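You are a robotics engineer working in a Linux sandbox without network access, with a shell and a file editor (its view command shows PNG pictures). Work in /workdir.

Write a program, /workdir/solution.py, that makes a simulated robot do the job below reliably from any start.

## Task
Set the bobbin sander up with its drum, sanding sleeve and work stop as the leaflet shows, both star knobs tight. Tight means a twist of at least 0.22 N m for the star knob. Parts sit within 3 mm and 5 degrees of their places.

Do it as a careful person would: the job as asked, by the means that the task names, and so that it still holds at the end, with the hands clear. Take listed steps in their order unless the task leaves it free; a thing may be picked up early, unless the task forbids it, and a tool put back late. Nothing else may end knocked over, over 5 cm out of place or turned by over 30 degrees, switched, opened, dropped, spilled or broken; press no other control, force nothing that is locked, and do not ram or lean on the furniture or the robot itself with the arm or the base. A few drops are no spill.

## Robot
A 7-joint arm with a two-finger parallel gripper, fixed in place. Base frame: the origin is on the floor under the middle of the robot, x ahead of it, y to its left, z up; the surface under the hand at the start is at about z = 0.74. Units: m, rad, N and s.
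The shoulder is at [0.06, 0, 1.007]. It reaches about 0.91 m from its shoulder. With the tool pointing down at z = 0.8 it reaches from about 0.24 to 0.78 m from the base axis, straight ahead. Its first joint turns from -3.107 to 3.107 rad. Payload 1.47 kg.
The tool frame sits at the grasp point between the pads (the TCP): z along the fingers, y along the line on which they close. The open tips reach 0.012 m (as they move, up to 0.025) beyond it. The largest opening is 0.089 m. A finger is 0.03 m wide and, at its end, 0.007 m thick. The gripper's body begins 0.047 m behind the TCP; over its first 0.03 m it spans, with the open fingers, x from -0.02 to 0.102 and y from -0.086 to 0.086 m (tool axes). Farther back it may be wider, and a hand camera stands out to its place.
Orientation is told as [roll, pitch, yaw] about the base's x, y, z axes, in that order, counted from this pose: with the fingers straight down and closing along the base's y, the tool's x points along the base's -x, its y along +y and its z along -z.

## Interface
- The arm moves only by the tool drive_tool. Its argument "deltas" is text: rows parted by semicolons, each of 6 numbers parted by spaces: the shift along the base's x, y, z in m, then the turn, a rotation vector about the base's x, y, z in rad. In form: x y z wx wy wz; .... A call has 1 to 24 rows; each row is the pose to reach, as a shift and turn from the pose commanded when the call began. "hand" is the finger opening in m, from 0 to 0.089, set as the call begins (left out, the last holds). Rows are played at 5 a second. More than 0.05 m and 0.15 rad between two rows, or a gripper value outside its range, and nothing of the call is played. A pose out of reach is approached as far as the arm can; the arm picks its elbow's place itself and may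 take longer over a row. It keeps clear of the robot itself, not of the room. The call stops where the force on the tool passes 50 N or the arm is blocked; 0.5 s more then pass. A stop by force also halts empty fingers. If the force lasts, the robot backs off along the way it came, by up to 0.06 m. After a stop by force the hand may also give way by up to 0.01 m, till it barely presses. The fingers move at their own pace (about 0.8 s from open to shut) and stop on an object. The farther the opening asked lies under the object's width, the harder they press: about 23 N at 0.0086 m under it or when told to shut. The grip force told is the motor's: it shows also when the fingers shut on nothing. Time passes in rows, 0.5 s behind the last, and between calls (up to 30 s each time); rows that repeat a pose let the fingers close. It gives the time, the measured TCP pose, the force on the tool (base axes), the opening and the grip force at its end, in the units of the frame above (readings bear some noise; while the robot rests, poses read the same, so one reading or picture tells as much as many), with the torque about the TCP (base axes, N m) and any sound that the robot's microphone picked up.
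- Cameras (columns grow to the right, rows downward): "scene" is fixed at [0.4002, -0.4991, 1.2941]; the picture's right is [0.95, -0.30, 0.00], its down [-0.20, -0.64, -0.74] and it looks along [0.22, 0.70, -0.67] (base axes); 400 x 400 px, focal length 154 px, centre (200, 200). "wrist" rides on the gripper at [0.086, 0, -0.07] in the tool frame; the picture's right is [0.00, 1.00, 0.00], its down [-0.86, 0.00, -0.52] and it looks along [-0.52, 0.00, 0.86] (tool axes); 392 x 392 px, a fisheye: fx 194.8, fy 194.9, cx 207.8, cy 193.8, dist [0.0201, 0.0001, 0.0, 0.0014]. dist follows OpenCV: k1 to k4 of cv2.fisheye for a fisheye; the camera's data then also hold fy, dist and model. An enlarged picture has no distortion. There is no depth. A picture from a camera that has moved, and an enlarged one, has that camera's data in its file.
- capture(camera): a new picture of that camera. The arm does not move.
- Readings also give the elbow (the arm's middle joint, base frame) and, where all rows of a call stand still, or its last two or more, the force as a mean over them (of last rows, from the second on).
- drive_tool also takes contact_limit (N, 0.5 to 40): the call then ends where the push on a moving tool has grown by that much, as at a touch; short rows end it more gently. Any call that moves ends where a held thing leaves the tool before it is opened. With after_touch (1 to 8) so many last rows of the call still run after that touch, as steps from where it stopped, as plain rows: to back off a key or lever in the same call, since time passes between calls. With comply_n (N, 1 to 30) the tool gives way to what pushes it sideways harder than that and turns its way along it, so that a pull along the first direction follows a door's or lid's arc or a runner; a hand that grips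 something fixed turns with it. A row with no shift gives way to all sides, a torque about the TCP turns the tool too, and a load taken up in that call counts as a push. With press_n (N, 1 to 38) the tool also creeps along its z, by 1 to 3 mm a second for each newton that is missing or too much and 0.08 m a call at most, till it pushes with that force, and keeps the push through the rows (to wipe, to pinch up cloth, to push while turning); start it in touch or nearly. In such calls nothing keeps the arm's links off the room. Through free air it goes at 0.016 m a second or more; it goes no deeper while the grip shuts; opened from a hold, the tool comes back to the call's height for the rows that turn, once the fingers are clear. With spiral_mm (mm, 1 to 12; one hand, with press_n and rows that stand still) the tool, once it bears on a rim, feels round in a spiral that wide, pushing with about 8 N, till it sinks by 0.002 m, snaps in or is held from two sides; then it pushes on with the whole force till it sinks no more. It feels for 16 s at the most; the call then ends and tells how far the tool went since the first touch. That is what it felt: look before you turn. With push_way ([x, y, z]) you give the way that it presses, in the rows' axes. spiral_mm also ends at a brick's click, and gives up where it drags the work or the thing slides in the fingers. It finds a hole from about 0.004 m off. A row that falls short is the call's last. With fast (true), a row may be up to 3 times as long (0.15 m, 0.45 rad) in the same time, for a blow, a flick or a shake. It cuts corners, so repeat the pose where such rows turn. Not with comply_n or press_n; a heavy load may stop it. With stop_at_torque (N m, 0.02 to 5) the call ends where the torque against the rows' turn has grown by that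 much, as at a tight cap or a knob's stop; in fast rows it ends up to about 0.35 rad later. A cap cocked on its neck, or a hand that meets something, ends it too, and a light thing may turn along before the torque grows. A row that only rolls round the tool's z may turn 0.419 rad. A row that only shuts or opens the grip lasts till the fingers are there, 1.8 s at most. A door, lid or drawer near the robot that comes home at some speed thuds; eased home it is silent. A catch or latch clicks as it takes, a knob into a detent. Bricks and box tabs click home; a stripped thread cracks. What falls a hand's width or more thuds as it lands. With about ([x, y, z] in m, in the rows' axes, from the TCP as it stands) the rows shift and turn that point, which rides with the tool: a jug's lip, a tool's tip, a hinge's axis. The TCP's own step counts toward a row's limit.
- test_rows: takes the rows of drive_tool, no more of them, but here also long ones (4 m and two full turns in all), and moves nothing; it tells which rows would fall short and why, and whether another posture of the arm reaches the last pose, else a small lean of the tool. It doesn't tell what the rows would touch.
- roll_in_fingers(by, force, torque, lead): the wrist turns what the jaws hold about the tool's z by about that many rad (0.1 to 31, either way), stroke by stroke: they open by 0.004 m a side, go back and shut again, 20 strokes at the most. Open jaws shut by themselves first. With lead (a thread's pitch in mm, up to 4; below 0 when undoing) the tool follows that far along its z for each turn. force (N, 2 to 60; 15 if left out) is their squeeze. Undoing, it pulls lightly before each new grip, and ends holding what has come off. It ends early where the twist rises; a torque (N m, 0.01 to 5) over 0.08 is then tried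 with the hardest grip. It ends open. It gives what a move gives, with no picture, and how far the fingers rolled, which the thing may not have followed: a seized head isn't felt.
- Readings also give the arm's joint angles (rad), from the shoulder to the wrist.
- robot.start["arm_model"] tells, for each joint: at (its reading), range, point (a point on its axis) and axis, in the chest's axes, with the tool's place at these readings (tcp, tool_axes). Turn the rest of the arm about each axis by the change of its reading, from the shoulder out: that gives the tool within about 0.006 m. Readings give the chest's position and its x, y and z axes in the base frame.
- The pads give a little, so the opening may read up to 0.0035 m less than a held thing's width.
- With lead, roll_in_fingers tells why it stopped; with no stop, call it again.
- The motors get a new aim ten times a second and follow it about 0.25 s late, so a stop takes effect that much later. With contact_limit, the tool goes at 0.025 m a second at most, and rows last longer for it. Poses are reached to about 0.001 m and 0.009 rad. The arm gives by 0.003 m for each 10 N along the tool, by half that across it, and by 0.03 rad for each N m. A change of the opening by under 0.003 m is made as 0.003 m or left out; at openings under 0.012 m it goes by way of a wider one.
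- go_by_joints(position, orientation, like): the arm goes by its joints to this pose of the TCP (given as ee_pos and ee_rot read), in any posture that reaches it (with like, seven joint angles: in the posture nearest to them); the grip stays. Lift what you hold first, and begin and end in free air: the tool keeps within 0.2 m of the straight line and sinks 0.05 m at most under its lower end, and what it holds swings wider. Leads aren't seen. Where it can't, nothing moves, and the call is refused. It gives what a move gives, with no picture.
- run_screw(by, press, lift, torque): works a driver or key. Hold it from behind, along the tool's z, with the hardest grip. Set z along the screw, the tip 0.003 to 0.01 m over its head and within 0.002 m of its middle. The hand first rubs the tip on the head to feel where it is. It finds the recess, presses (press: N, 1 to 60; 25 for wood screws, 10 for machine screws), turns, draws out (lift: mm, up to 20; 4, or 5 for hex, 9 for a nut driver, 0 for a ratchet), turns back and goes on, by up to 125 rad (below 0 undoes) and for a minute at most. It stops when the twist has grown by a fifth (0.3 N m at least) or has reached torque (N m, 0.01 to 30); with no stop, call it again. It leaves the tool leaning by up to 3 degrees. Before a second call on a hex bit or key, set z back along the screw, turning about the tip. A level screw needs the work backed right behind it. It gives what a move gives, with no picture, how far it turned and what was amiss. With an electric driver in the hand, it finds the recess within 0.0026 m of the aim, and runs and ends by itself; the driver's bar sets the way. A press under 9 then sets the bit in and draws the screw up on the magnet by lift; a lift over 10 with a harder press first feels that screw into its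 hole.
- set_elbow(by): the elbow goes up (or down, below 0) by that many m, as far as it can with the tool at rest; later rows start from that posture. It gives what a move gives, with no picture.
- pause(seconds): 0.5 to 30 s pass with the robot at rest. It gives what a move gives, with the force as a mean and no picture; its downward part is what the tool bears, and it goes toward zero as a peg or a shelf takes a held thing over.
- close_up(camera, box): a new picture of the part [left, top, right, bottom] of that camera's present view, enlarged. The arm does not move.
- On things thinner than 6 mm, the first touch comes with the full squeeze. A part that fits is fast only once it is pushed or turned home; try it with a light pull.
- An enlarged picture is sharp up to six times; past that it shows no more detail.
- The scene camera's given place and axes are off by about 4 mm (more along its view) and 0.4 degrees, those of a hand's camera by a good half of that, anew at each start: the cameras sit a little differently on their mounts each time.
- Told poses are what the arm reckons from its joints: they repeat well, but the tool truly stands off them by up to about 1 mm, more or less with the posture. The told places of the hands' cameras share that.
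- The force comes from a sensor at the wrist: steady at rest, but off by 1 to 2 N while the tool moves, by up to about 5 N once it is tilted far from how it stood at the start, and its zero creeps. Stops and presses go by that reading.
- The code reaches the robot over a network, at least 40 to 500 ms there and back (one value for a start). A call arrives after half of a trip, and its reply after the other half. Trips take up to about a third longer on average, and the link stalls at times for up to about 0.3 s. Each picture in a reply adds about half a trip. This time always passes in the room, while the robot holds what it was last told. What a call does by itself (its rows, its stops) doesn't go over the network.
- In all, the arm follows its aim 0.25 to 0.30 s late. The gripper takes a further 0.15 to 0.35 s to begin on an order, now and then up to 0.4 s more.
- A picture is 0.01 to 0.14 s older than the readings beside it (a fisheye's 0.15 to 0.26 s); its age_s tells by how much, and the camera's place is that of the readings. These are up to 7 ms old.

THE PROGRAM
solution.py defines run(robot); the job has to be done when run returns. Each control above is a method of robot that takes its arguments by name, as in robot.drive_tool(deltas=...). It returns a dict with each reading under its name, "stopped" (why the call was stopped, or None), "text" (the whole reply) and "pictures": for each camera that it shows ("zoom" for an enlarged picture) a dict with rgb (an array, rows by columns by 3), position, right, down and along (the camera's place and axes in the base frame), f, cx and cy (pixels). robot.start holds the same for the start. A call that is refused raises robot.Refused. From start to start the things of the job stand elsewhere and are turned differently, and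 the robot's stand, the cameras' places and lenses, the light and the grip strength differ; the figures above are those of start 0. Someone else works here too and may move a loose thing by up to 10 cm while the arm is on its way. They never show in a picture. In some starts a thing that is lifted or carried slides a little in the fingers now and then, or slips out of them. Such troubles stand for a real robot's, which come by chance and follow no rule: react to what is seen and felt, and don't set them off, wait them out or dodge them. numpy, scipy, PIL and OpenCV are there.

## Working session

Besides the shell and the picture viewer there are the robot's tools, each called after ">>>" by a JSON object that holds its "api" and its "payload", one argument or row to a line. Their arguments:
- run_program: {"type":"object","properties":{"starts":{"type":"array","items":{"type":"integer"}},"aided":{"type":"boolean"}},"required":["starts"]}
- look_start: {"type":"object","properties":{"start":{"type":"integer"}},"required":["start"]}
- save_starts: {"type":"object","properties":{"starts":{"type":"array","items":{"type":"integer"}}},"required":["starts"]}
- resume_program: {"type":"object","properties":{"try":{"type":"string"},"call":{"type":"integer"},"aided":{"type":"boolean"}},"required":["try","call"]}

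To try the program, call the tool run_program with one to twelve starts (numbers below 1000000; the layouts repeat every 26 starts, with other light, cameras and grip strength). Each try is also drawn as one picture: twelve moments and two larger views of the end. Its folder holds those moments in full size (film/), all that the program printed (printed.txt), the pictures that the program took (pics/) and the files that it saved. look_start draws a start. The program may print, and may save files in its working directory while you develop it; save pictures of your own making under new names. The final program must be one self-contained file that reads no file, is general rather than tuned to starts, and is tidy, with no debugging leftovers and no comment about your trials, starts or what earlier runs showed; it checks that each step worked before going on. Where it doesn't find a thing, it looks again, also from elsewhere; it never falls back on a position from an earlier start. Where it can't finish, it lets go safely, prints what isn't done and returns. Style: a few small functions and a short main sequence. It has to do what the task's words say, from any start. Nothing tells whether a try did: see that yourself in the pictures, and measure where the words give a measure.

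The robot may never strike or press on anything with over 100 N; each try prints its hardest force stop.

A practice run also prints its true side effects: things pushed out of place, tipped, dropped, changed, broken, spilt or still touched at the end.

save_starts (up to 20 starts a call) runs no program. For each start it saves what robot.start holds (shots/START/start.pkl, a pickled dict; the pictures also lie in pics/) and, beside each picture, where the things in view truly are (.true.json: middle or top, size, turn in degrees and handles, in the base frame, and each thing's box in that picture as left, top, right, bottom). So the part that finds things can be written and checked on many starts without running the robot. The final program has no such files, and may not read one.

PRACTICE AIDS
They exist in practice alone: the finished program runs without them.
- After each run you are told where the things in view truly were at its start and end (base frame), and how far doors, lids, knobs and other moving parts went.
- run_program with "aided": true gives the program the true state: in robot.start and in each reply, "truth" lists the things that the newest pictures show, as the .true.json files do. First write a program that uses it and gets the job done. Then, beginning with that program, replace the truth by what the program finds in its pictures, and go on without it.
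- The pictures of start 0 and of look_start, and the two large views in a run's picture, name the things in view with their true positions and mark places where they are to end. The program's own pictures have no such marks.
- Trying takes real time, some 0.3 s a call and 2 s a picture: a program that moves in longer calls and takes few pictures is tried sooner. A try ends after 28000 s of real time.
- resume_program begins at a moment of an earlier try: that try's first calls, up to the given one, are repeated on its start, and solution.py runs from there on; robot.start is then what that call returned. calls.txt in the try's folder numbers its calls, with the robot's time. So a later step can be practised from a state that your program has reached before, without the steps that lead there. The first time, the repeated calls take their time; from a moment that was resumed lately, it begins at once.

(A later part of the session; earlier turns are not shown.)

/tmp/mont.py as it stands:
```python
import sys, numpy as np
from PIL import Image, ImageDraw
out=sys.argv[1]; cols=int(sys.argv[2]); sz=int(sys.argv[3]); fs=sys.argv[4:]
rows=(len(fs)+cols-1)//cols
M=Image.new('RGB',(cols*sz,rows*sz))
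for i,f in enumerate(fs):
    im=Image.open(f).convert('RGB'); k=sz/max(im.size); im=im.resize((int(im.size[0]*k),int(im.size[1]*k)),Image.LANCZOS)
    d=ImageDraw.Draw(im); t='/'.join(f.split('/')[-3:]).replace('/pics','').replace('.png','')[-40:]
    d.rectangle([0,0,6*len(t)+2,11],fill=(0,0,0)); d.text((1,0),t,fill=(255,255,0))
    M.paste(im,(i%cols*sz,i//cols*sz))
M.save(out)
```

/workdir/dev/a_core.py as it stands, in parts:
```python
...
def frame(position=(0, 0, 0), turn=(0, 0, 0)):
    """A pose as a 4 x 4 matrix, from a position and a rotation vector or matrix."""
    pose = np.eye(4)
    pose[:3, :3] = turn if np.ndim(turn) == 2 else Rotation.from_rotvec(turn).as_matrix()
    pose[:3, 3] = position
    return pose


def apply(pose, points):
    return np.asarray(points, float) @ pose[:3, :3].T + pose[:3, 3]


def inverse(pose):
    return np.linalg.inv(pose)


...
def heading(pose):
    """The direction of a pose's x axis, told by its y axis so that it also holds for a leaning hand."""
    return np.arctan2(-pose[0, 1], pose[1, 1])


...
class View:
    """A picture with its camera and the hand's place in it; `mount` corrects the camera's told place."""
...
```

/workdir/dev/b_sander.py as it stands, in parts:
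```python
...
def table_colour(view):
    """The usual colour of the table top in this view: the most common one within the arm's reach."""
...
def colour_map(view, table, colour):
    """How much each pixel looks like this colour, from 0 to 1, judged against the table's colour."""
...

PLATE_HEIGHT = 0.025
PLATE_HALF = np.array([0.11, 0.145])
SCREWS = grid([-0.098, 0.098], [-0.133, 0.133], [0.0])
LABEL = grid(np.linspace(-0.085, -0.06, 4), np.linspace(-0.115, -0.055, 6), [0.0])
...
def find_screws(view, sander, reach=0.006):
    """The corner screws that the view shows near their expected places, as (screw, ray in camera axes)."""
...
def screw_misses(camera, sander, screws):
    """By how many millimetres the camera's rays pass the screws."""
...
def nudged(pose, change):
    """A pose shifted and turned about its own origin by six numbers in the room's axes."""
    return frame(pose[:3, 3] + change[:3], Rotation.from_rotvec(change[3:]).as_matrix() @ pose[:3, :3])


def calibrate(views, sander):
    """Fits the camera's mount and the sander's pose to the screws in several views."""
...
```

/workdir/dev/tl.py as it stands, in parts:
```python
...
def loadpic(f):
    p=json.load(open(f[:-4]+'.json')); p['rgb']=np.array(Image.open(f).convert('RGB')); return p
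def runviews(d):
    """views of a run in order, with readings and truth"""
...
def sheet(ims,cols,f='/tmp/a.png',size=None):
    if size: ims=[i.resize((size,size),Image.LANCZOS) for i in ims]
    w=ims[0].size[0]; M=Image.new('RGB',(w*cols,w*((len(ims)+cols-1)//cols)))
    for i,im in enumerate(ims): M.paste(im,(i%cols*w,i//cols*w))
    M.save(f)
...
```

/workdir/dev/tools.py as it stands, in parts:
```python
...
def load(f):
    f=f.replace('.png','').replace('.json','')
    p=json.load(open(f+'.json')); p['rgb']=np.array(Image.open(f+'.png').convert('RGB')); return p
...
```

View /workdir/start0/pics/000_scene.png

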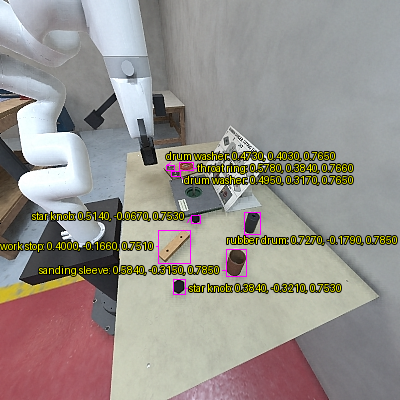

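```bash
cd /workdir; cat > /tmp/lay.py <<'E'
import json,glob,numpy as np
from PIL import Image,ImageDraw
import pickle
names=set()
ims=[]
for s in range(20):
    th={}
    for f in glob.glob(f'shots/{s}/pics/*.true.json'):
        for t in json.load(open(f))['things']:
            th[(t['name'],tuple(t['centre']))]=t
    im=Image.new('RGB',(400,400),'white'); D=ImageDraw.Draw(im)
    P=lambda x,y:(260-y*320,330-x*320)
    for r in (0.3,0.725):
        D.line([P(0.06+r*np.cos(a),r*np.sin(a)) for a in np.linspace(-1.2,1.7,40)],fill=(200,200,200))
    for t in th.values():
        names.add(t['name'])
        c=np.array(t['centre'][:2]); a=np.radians(t['yaw']); R=np.array([[np.cos(a),-np.sin(a)],[np.sin(a),np.cos(a)]])
        col={'drum washer':'gray','throat ring':'red','rubber drum':'black','sanding sleeve':'brown','work stop':'orange','star knob':'blue'}.get(t['name'],'green')
        if t['name'] in('work stop',) or col=='green':
            pts=[c+R@(np.array(q)*t['size'][:2]/2) for q in[(-1,-1),(1,-1),(1,1),(-1,1),(-1,-1)]]
        else: pts=[c+t['size'][0]/2*np.array([np.cos(b),np.sin(b)]) for b in np.linspace(0,6.3,20)]
        D.line([P(*p) for p in pts],fill=col,width=2)
    D.text((3,3),str(s),fill='black'); ims.append(im)
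M=Image.new('RGB',(2000,1600))
for i,im in enumerate(ims): M.paste(im,(i%5*400,i//5*400))
M.resize((1600,1280),Image.LANCZOS).save('/tmp/a.png'); print(names)
E
python3 /tmp/lay.py; python3 /tmp/mont.py /tmp/b.png 4 392 $(for i in 0 1 2 3 4 5 6 7 8 9 10 11; do echo runs/006_start$i/pics/002_wrist.png; done); python3 -c "
import pickle;d=pickle.load(open('/workdir/runs/006_start0/data.pkl','rb'));print(d.keys());print(d['truth'])"; cat runs/006_start0/solution.py | tail -30
```

```text
{'throat ring', 'star knob', 'parts board', 'drum washer', 'sanding sleeve', 'work stop', 'rubber drum'}
dict_keys(['S', 'mount', 'table', 'truth'])
[{'name': 'drum washer', 'centre': [0.473, 0.403, 0.765], 'size': [0.054, 0.054, 0.006], 'yaw': -76.0, 'tilt': 0, 'foot_top_z': [0.762, 0.768]}, {'name': 'throat ring', 'centre': [0.578, 0.384, 0.766], 'size': [0.092, 0.092, 0.008], 'yaw': -76.0, 'tilt': 0, 'foot_top_z': [0.762, 0.77]}, {'name': 'rubber drum', 'centre': [0.727, -0.179, 0.785], 'size': [0.048, 0.048, 0.09], 'yaw': 9.0, 'tilt': 0, 'foot_top_z': [0.74, 0.83]}, {'name': 'sanding sleeve', 'centre': [0.584, -0.315, 0.785], 'size': [0.054, 0.054, 0.09], 'yaw': -165.0, 'tilt': 0, 'foot_top_z': [0.74, 0.829]}, {'name': 'drum washer', 'centre': [0.495, 0.317, 0.765], 'size': [0.054, 0.054, 0.006], 'yaw': -76.0, 'tilt': 0, 'foot_top_z': [0.762, 0.768]}, {'name': 'work stop', 'centre': [0.4, -0.166, 0.751], 'size': [0.038, 0.14, 0.022], 'yaw': -55.0, 'tilt': 0, 'foot_top_z': [0.74, 0.762]}, {'name': 'star knob', 'centre': [0.384, -0.321, 0.753], 'size': [0.041, 0.035, 0.027], 'yaw': -101.0, 'tilt': 0, 'foot_top_z': [0.74, 0.767]}, {'name': 'star knob', 'centre': [0.514, -0.067, 0.753], 'size': [0.041, 0.035, 0.027], 'yaw': 74.0, 'tilt': 0, 'foot_top_z': [0.74, 0.767]}, {'name': 'parts board',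 'centre': [0.537, 0.373, 0.753], 'size': [0.156, 0.175, 0.027], 'yaw': -76.0, 'tilt': 0, 'foot_top_z': [0.74, 0.766]}, {'name': 'leaflet', 'centre': [0.781, 0.144, 0.873], 'size': [0.42, 0.193, 0.265], 'yaw': -94.0, 'tilt': 0, 'foot_top_z': [0.74, 1.005]}]

def show(r,tag=''):
    print(tag,r['t'],r['ee_pos'],r['ee_rot'],'F',r['wrist_force'],'T',r['ft_torque'],'w',r['grip_width'],r['grip_force'],r['stopped'])
def run(robot):
    import pickle
    np.set_printoptions(precision=4,suppress=True,linewidth=200)
    a=Arm(robot); log=[]
    truth={}
    def note(r):
        for t in r.get('truth',[]): truth[(t['name'],tuple(t['centre']))]=t
    note(robot.start)
    az=0.35
    P=SHOULDER*(1,1,0)+polar(0.42,az,1.10)
    T=hand_pose(P,az,-0.0)
    T=hand_pose(P,az,0.3); print(T)
    a.call('go_by_joints',position=P.tolist(),orientation=Rotation.from_matrix(T[:3,:3]@DOWN).as_euler('xyz').tolist(),like=[az,-0.3,0,1.5,0,1.6,0])
    show(a.reading); print(a.reading['joint angles'])
    v=a.look(); table=table_colour(v); S=spot_sander(v,table); print(table,S[:3,3],heading(S))
    views=[]; az=bearing(S[:3,3])
    for f in (0,1.0,2.0,0,-1.0,-2.0):
        a.move(hand_pose(S[:3,3]+[0,0,0.19],az+f))
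        if f==0 and views: continue
        views.append(a.look())
    a.mount,S=calibrate(views,S)
    print('cal',calibrate.fit.x,len(calibrate.fit.fun),np.std(calibrate.fit.fun)); print('S',S[:3,3],heading(S),bearing(S[:3,3]))
    a.move(hand_pose(S[:3,3]+[0,0,0.19],az))
    for off in (-0.3,0.27):
        p=apply(S,[0,off,0]); az=bearing(p)
        a.move(hand_pose(SHOULDER*(1,1,0)+polar(0.48,az,1.05),az,0.3)); a.look(); a.rest(); note(a.reading)
    pickle.dump(dict(S=S,mount=a.mount,table=table,truth=list(truth.values())),open('data.pkl','wb'))
```

View /tmp/a.png

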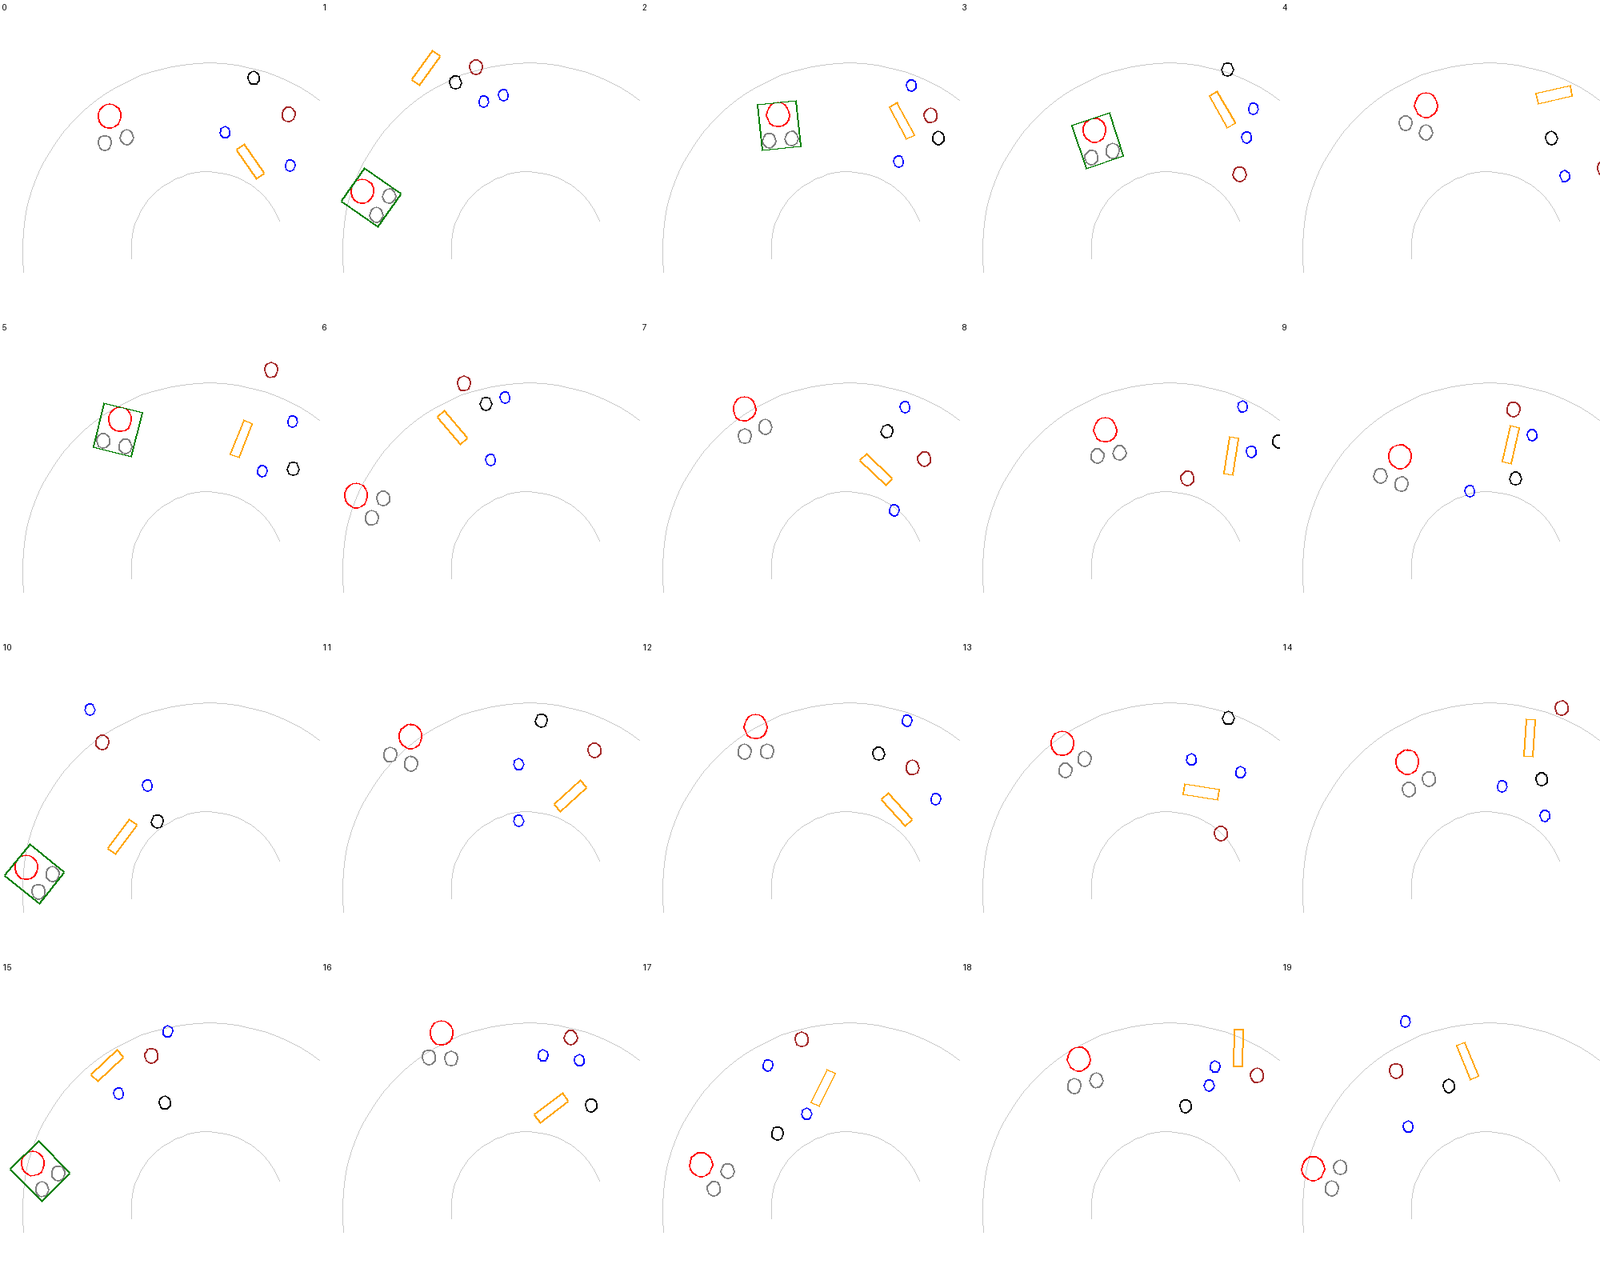

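View /tmp/b.png

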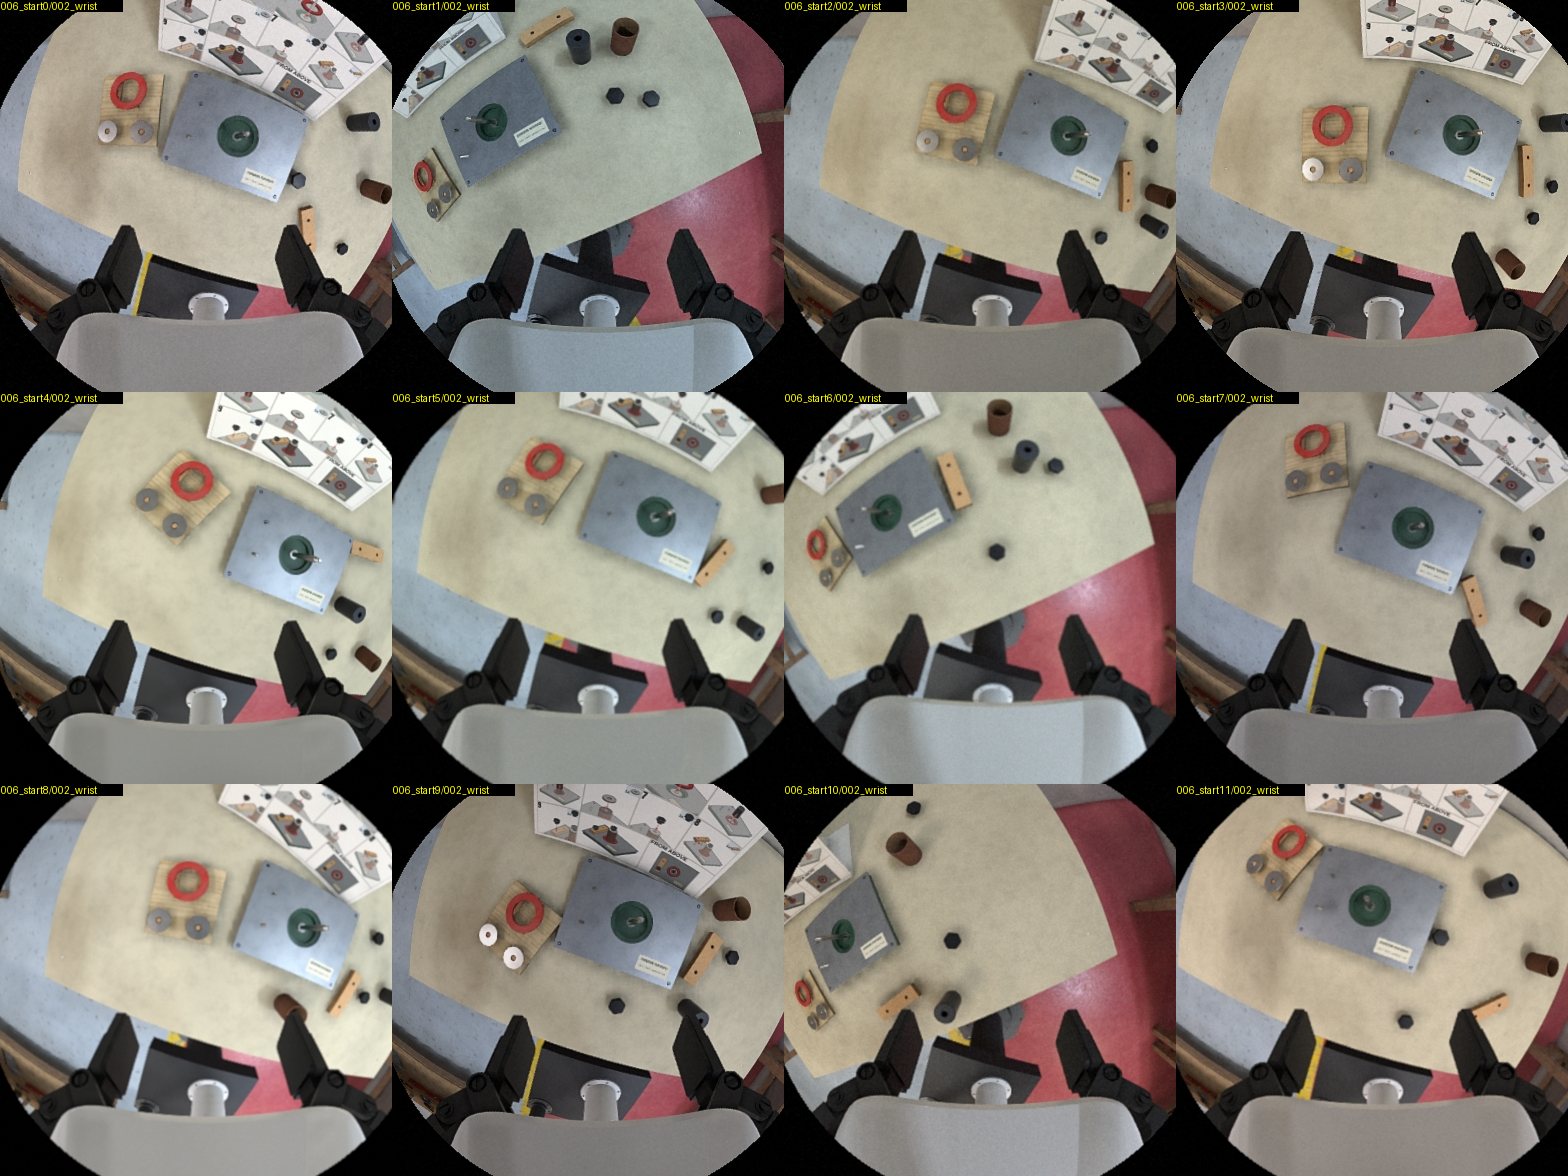

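```bash
cd /workdir; python3 - <<'E'
import json,glob
print(sorted({t['foot_top_z'][0] for f in glob.glob('shots/*/pics/*.true.json') for t in json.load(open(f))['things'] if t['name'] in('rubber drum','star knob','work stop')}))
E
cat >> dev/tl.py <<'E'
def hand_from(p):
    axes=np.array([p['right'],p['down'],p['along']]).T
    cam=frame([0.086,0,-0.07],Rotation.from_matrix(np.array([[0,1,0],[-0.857,0,-0.515],[-0.515,0,0.857]]).T).as_matrix())
    return frame(p['position'],Rotation.from_matrix(axes).as_matrix())@inverse(cam)
def views006(s):
    d=f'/workdir/runs/006_start{s}'; data=pickle.load(open(d+'/data.pkl','rb')); out=[]
    for f in sorted(glob.glob(d+'/pics/*_wrist.png'))[1:]:
        p=loadpic(f); v=View(p,data['mount'],hand_from(p),0.0887); v.file=f; out.append(v)
    return out,data
E
cat > /tmp/ba.py <<'E'
exec(open('/workdir/dev/tl.py').read())
np.set_printoptions(precision=4)
D=[]
for s in range(12):
    vs,d=views006(s); sig=[(v,find_screws(v,d['S'],0.005)) for v in vs]; D.append((sig,d)); print(s,[len(x) for _,x in sig])
def res(x):
    out=[]
    for i,(sig,d) in enumerate(D):
        y=x[3+9*i:12+9*i]; M=frame(y[:3],y[3:6]); S=nudged(d['S'],np.r_[y[6:8],0,0,0,y[8]]); S[2,3]=0.766+x[2]
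        for v,sc in sig:
            out+=list(np.array(screw_misses(v.told@M,S,[(a+np.sign(a)*[x[0],x[1],0],r) for a,r in sc]))/0.4)
        out+=list(y[:3]/0.003)+list(y[3:6]/0.006)
    return np.array(out)
f=least_squares(res,np.zeros(3+9*12),x_scale=0.001,loss='soft_l1')
C=np.linalg.inv(f.jac.T@f.jac); print(f.x[:3]*1000,np.sqrt(np.diag(C))[:3]*1000,np.std(f.fun))
X=f.x[3:].reshape(12,9)*1000; print(np.round(X,1)); print(X.mean(0),X.std(0))
E
python3 /tmp/ba.py
```

```text
[0.74]
0 [4, 4, 4, 4, 4, 4, 4, 3]
1 [4, 4, 4, 4, 4, 4, 4, 4]
2 [4, 4, 4, 4, 4, 4, 4, 4]
3 [4, 4, 4, 4, 4, 4, 4, 4]
4 [4, 4, 4, 4, 4, 4, 4, 4]
5 [4, 4, 4, 4, 4, 4, 4, 4]
6 [4, 4, 4, 4, 4, 4, 4, 4]
7 [4, 4, 4, 4, 4, 4, 4, 4]
8 [4, 4, 4, 4, 4, 4, 4, 4]
9 [4, 4, 4, 4, 4, 4, 4, 3]
10 [4, 4, 4, 4, 4, 4, 4, 4]
11 [4, 4, 4, 4, 4, 4, 4, 3]
[ 0.006  -0.0686  0.9818] [0.038  0.0455 0.2486] 0.707014443802673
[[-0.2  0.8 -3.1 -0.8 -0.4  1.9 -0.1  0.1 -0.4]
 [ 0.1 -1.3 -1.5  2.4 -0.6 -0.  -0.   0.   1.6]
 [ 1.2 -0.4 -4.1  7.  -2.7  1.8 -0.   0.  -4.4]
 [ 0.8 -0.5  3.5  8.6  0.1 -1.5 -0.   0.1 -0.1]
 [ 1.5 -0.7  2.4  1.9  2.3 -4.2 -0.   0.1  4.1]
 [ 2.5  0.4 -3.7 -1.1  0.8  0.6 -0.   0.1 -2.2]
 [-0.4  1.3 -7.2 -1.2 -5.7 -2.2  0.   0.   0.8]
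 [ 1.6 -0.4  0.  -1.3  0.3  1.1  0.   0.1 -1.3]
 [ 1.1  0.8  2.2  9.5 -4.4 -2.4 -0.   0.  -0.5]
 [-2.2 -1.1  2.2  3.4 -3.1 -0.8 -0.   0.1 -0.1]
 [ 1.9  1.5 -2.8  4.6  0.   1.3 -0.   0.  -0.4]
 [ 0.1  1.3 -2.5  5.   5.6  2.3  0.   0.   2.9]]
[ 0.6669  0.1522 -1.226   3.1644 -0.6471 -0.1923 -0.0203  0.0506  0.0034] [1.2311 0.9492 3.1546 3.7065 2.9133 1.9583 0.0255 0.0245 2.135 ]
```

```bash
cd /workdir; sed -i 's/^PLATE_HEIGHT = 0.025/PLATE_HEIGHT = 0.026/; s/^SCREWS = grid(\[-0.098, 0.098\], \[-0.133, 0.133\], \[0.0\])/SCREWS = grid([-0.098, 0.098], [-0.133, 0.133], [0.001])/' dev/b_sander.py
cat > /tmp/recal.py <<'E'
exec(open('/workdir/dev/tl.py').read())
for s in range(12):
    vs,d=views006(s); S=d['S']; S[2,3]=0.766
    d['mount'],d['S']=calibrate(vs[1:6],S); pickle.dump(d,open(f'/workdir/runs/006_start{s}/data.pkl','wb'))
    print(s,d['mount'][:3,3]*1000,d['S'][:3,3]*1000,np.degrees(heading(d['S'])),[ (t['centre'],t['yaw']) for t in d['truth'] if t['name']=='leaflet'],apply(inverse(d['S']),[t['centre'] for t in d['truth'] if t['name']=='leaflet'] or np.zeros((0,3)))*1000)
vs,d=runviews('/workdir/runs/007_start0'); ks=sorted(vs); S=d['S']; S[2,3]=0.766
d['mount'],d['S']=calibrate([vs[k] for k in ks[1:6]],S); pickle.dump(d,open('/workdir/runs/007_start0/data.pkl','wb'))
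E
python3 /tmp/recal.py;  python3 /tmp/mont.py /tmp/b.png 4 392 $(for i in 0 1 6 9; do echo runs/006_start$i/pics/005_wrist.png runs/006_start$i/pics/020_wrist.png runs/006_start$i/pics/024_wrist.png runs/006_start$i/pics/000_scene.png; done)
```

```text
0 [-0.48  0.53 -3.1 ] [554.92 109.97 765.78] -0.015335520553068176 [([0.781, 0.144, 0.873], -94.0)] [[226.07  34.09 107.22]]
1 [ 0.21 -1.53 -1.64] [491.68 434.36 765.85] 44.8020872007566 [] []
2 [ 0.31 -1.81 -4.48] [604.81  10.06 765.83] 0.20708682492234354 [] []
3 [ 0.91 -0.97  2.96] [604.65  11.02 766.26] 0.005306381252784091 [([0.853, 0.109, 0.873], -73.0)] [[248.36  97.96 106.74]]
4 [ 1.32 -0.36  2.11] [556.19 -41.08 766.2 ] -0.30895098984219277 [([0.837, 0.044, 0.873], -91.0)] [[280.34  86.59 106.8 ]]
5 [ 2.5   0.38 -3.65] [604.77  60.9  765.73] 0.1422289203379071 [] []
6 [-1.22  0.81 -7.09] [491.73 435.77 765.64] 44.913765862987724 [] []
7 [ 0.51 -0.48 -0.16] [555.1  109.93 766.1 ] 0.10036335161599076 [([0.831, 0.048, 0.873], -93.0)] [[275.79 -62.41 106.9 ]]
8 [0.31 0.28 1.76] [605.25 -40.28 766.13] 0.03986365655069114 [] []
9 [-2.46 -1.57  1.7 ] [554.2  109.88 766.23] 0.013844241430362298 [([0.776, 0.187, 0.873], -94.0)] [[221.82  77.07 106.77]]
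10 [ 1.24  0.65 -2.71] [384.89 542.05 765.69] 45.047892048709556 [] []
11 [ 0.51  1.08 -2.46] [554.97 211.14 765.74] -0.23038716958056077 [] []
```

View /tmp/b.png

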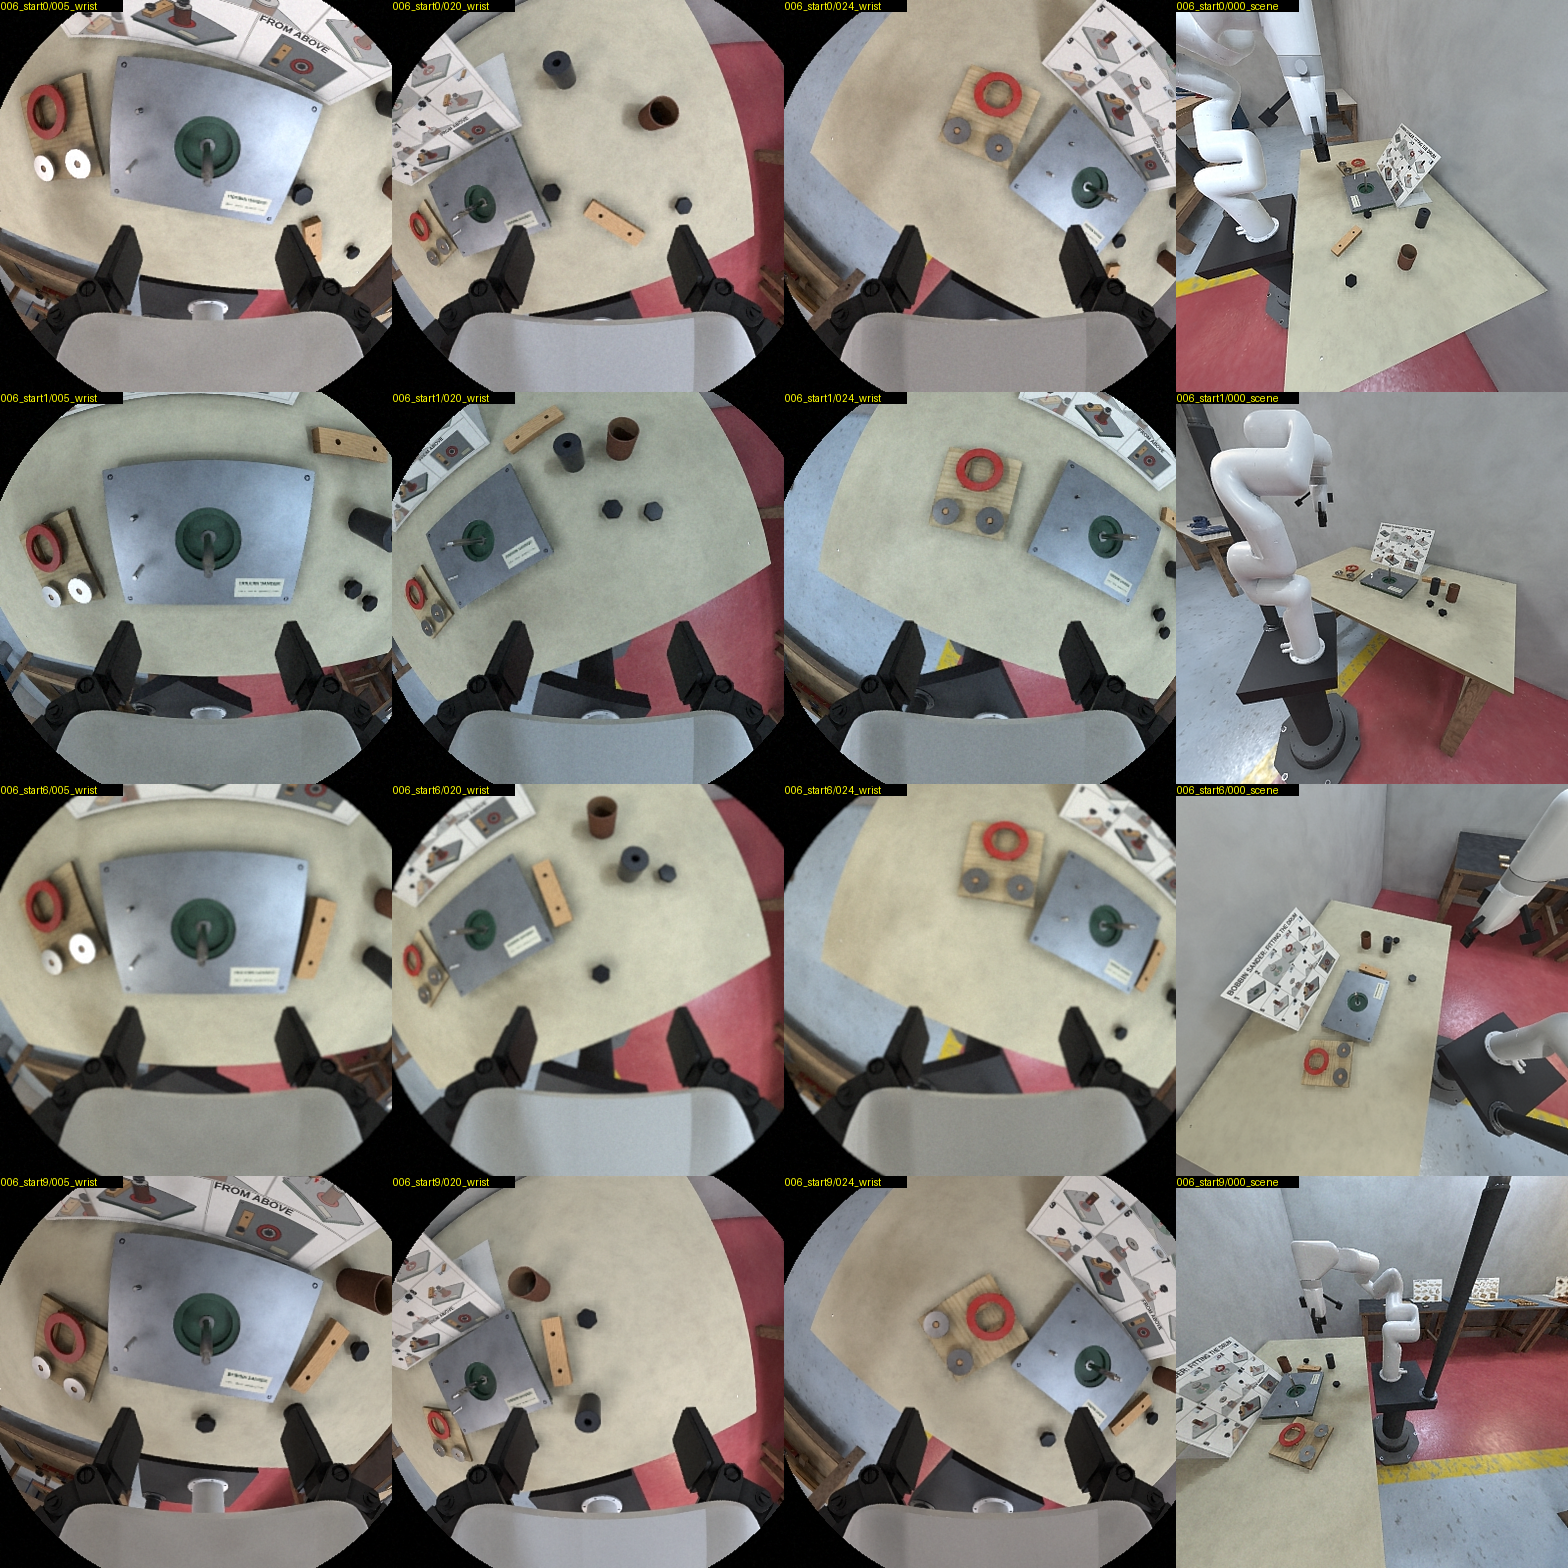

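```bash
cd /workdir; cat > /tmp/col.py <<'E'
exec(open('/workdir/dev/tl.py').read())
ims=[]
for s,k in ((0,6),(1,6),(6,7),(9,6),(8,7)):
    vs,d=views006(s); v=vs[k]; t=table_colour(v)
    ims.append(Image.fromarray(v.rgb.astype(np.uint8)))
    m=lambda c:colour_map(v,t,c)
    ims.append(Image.fromarray((255*np.dstack([m('red'),m('wood'),m('black')])).astype(np.uint8)))
    ims.append(Image.fromarray((255*np.dstack([m('brown'),m('paper'),m('steel')])).astype(np.uint8)))
sheet(ims,3)
E
python3 /tmp/col.py
```

```text
(no output)
```

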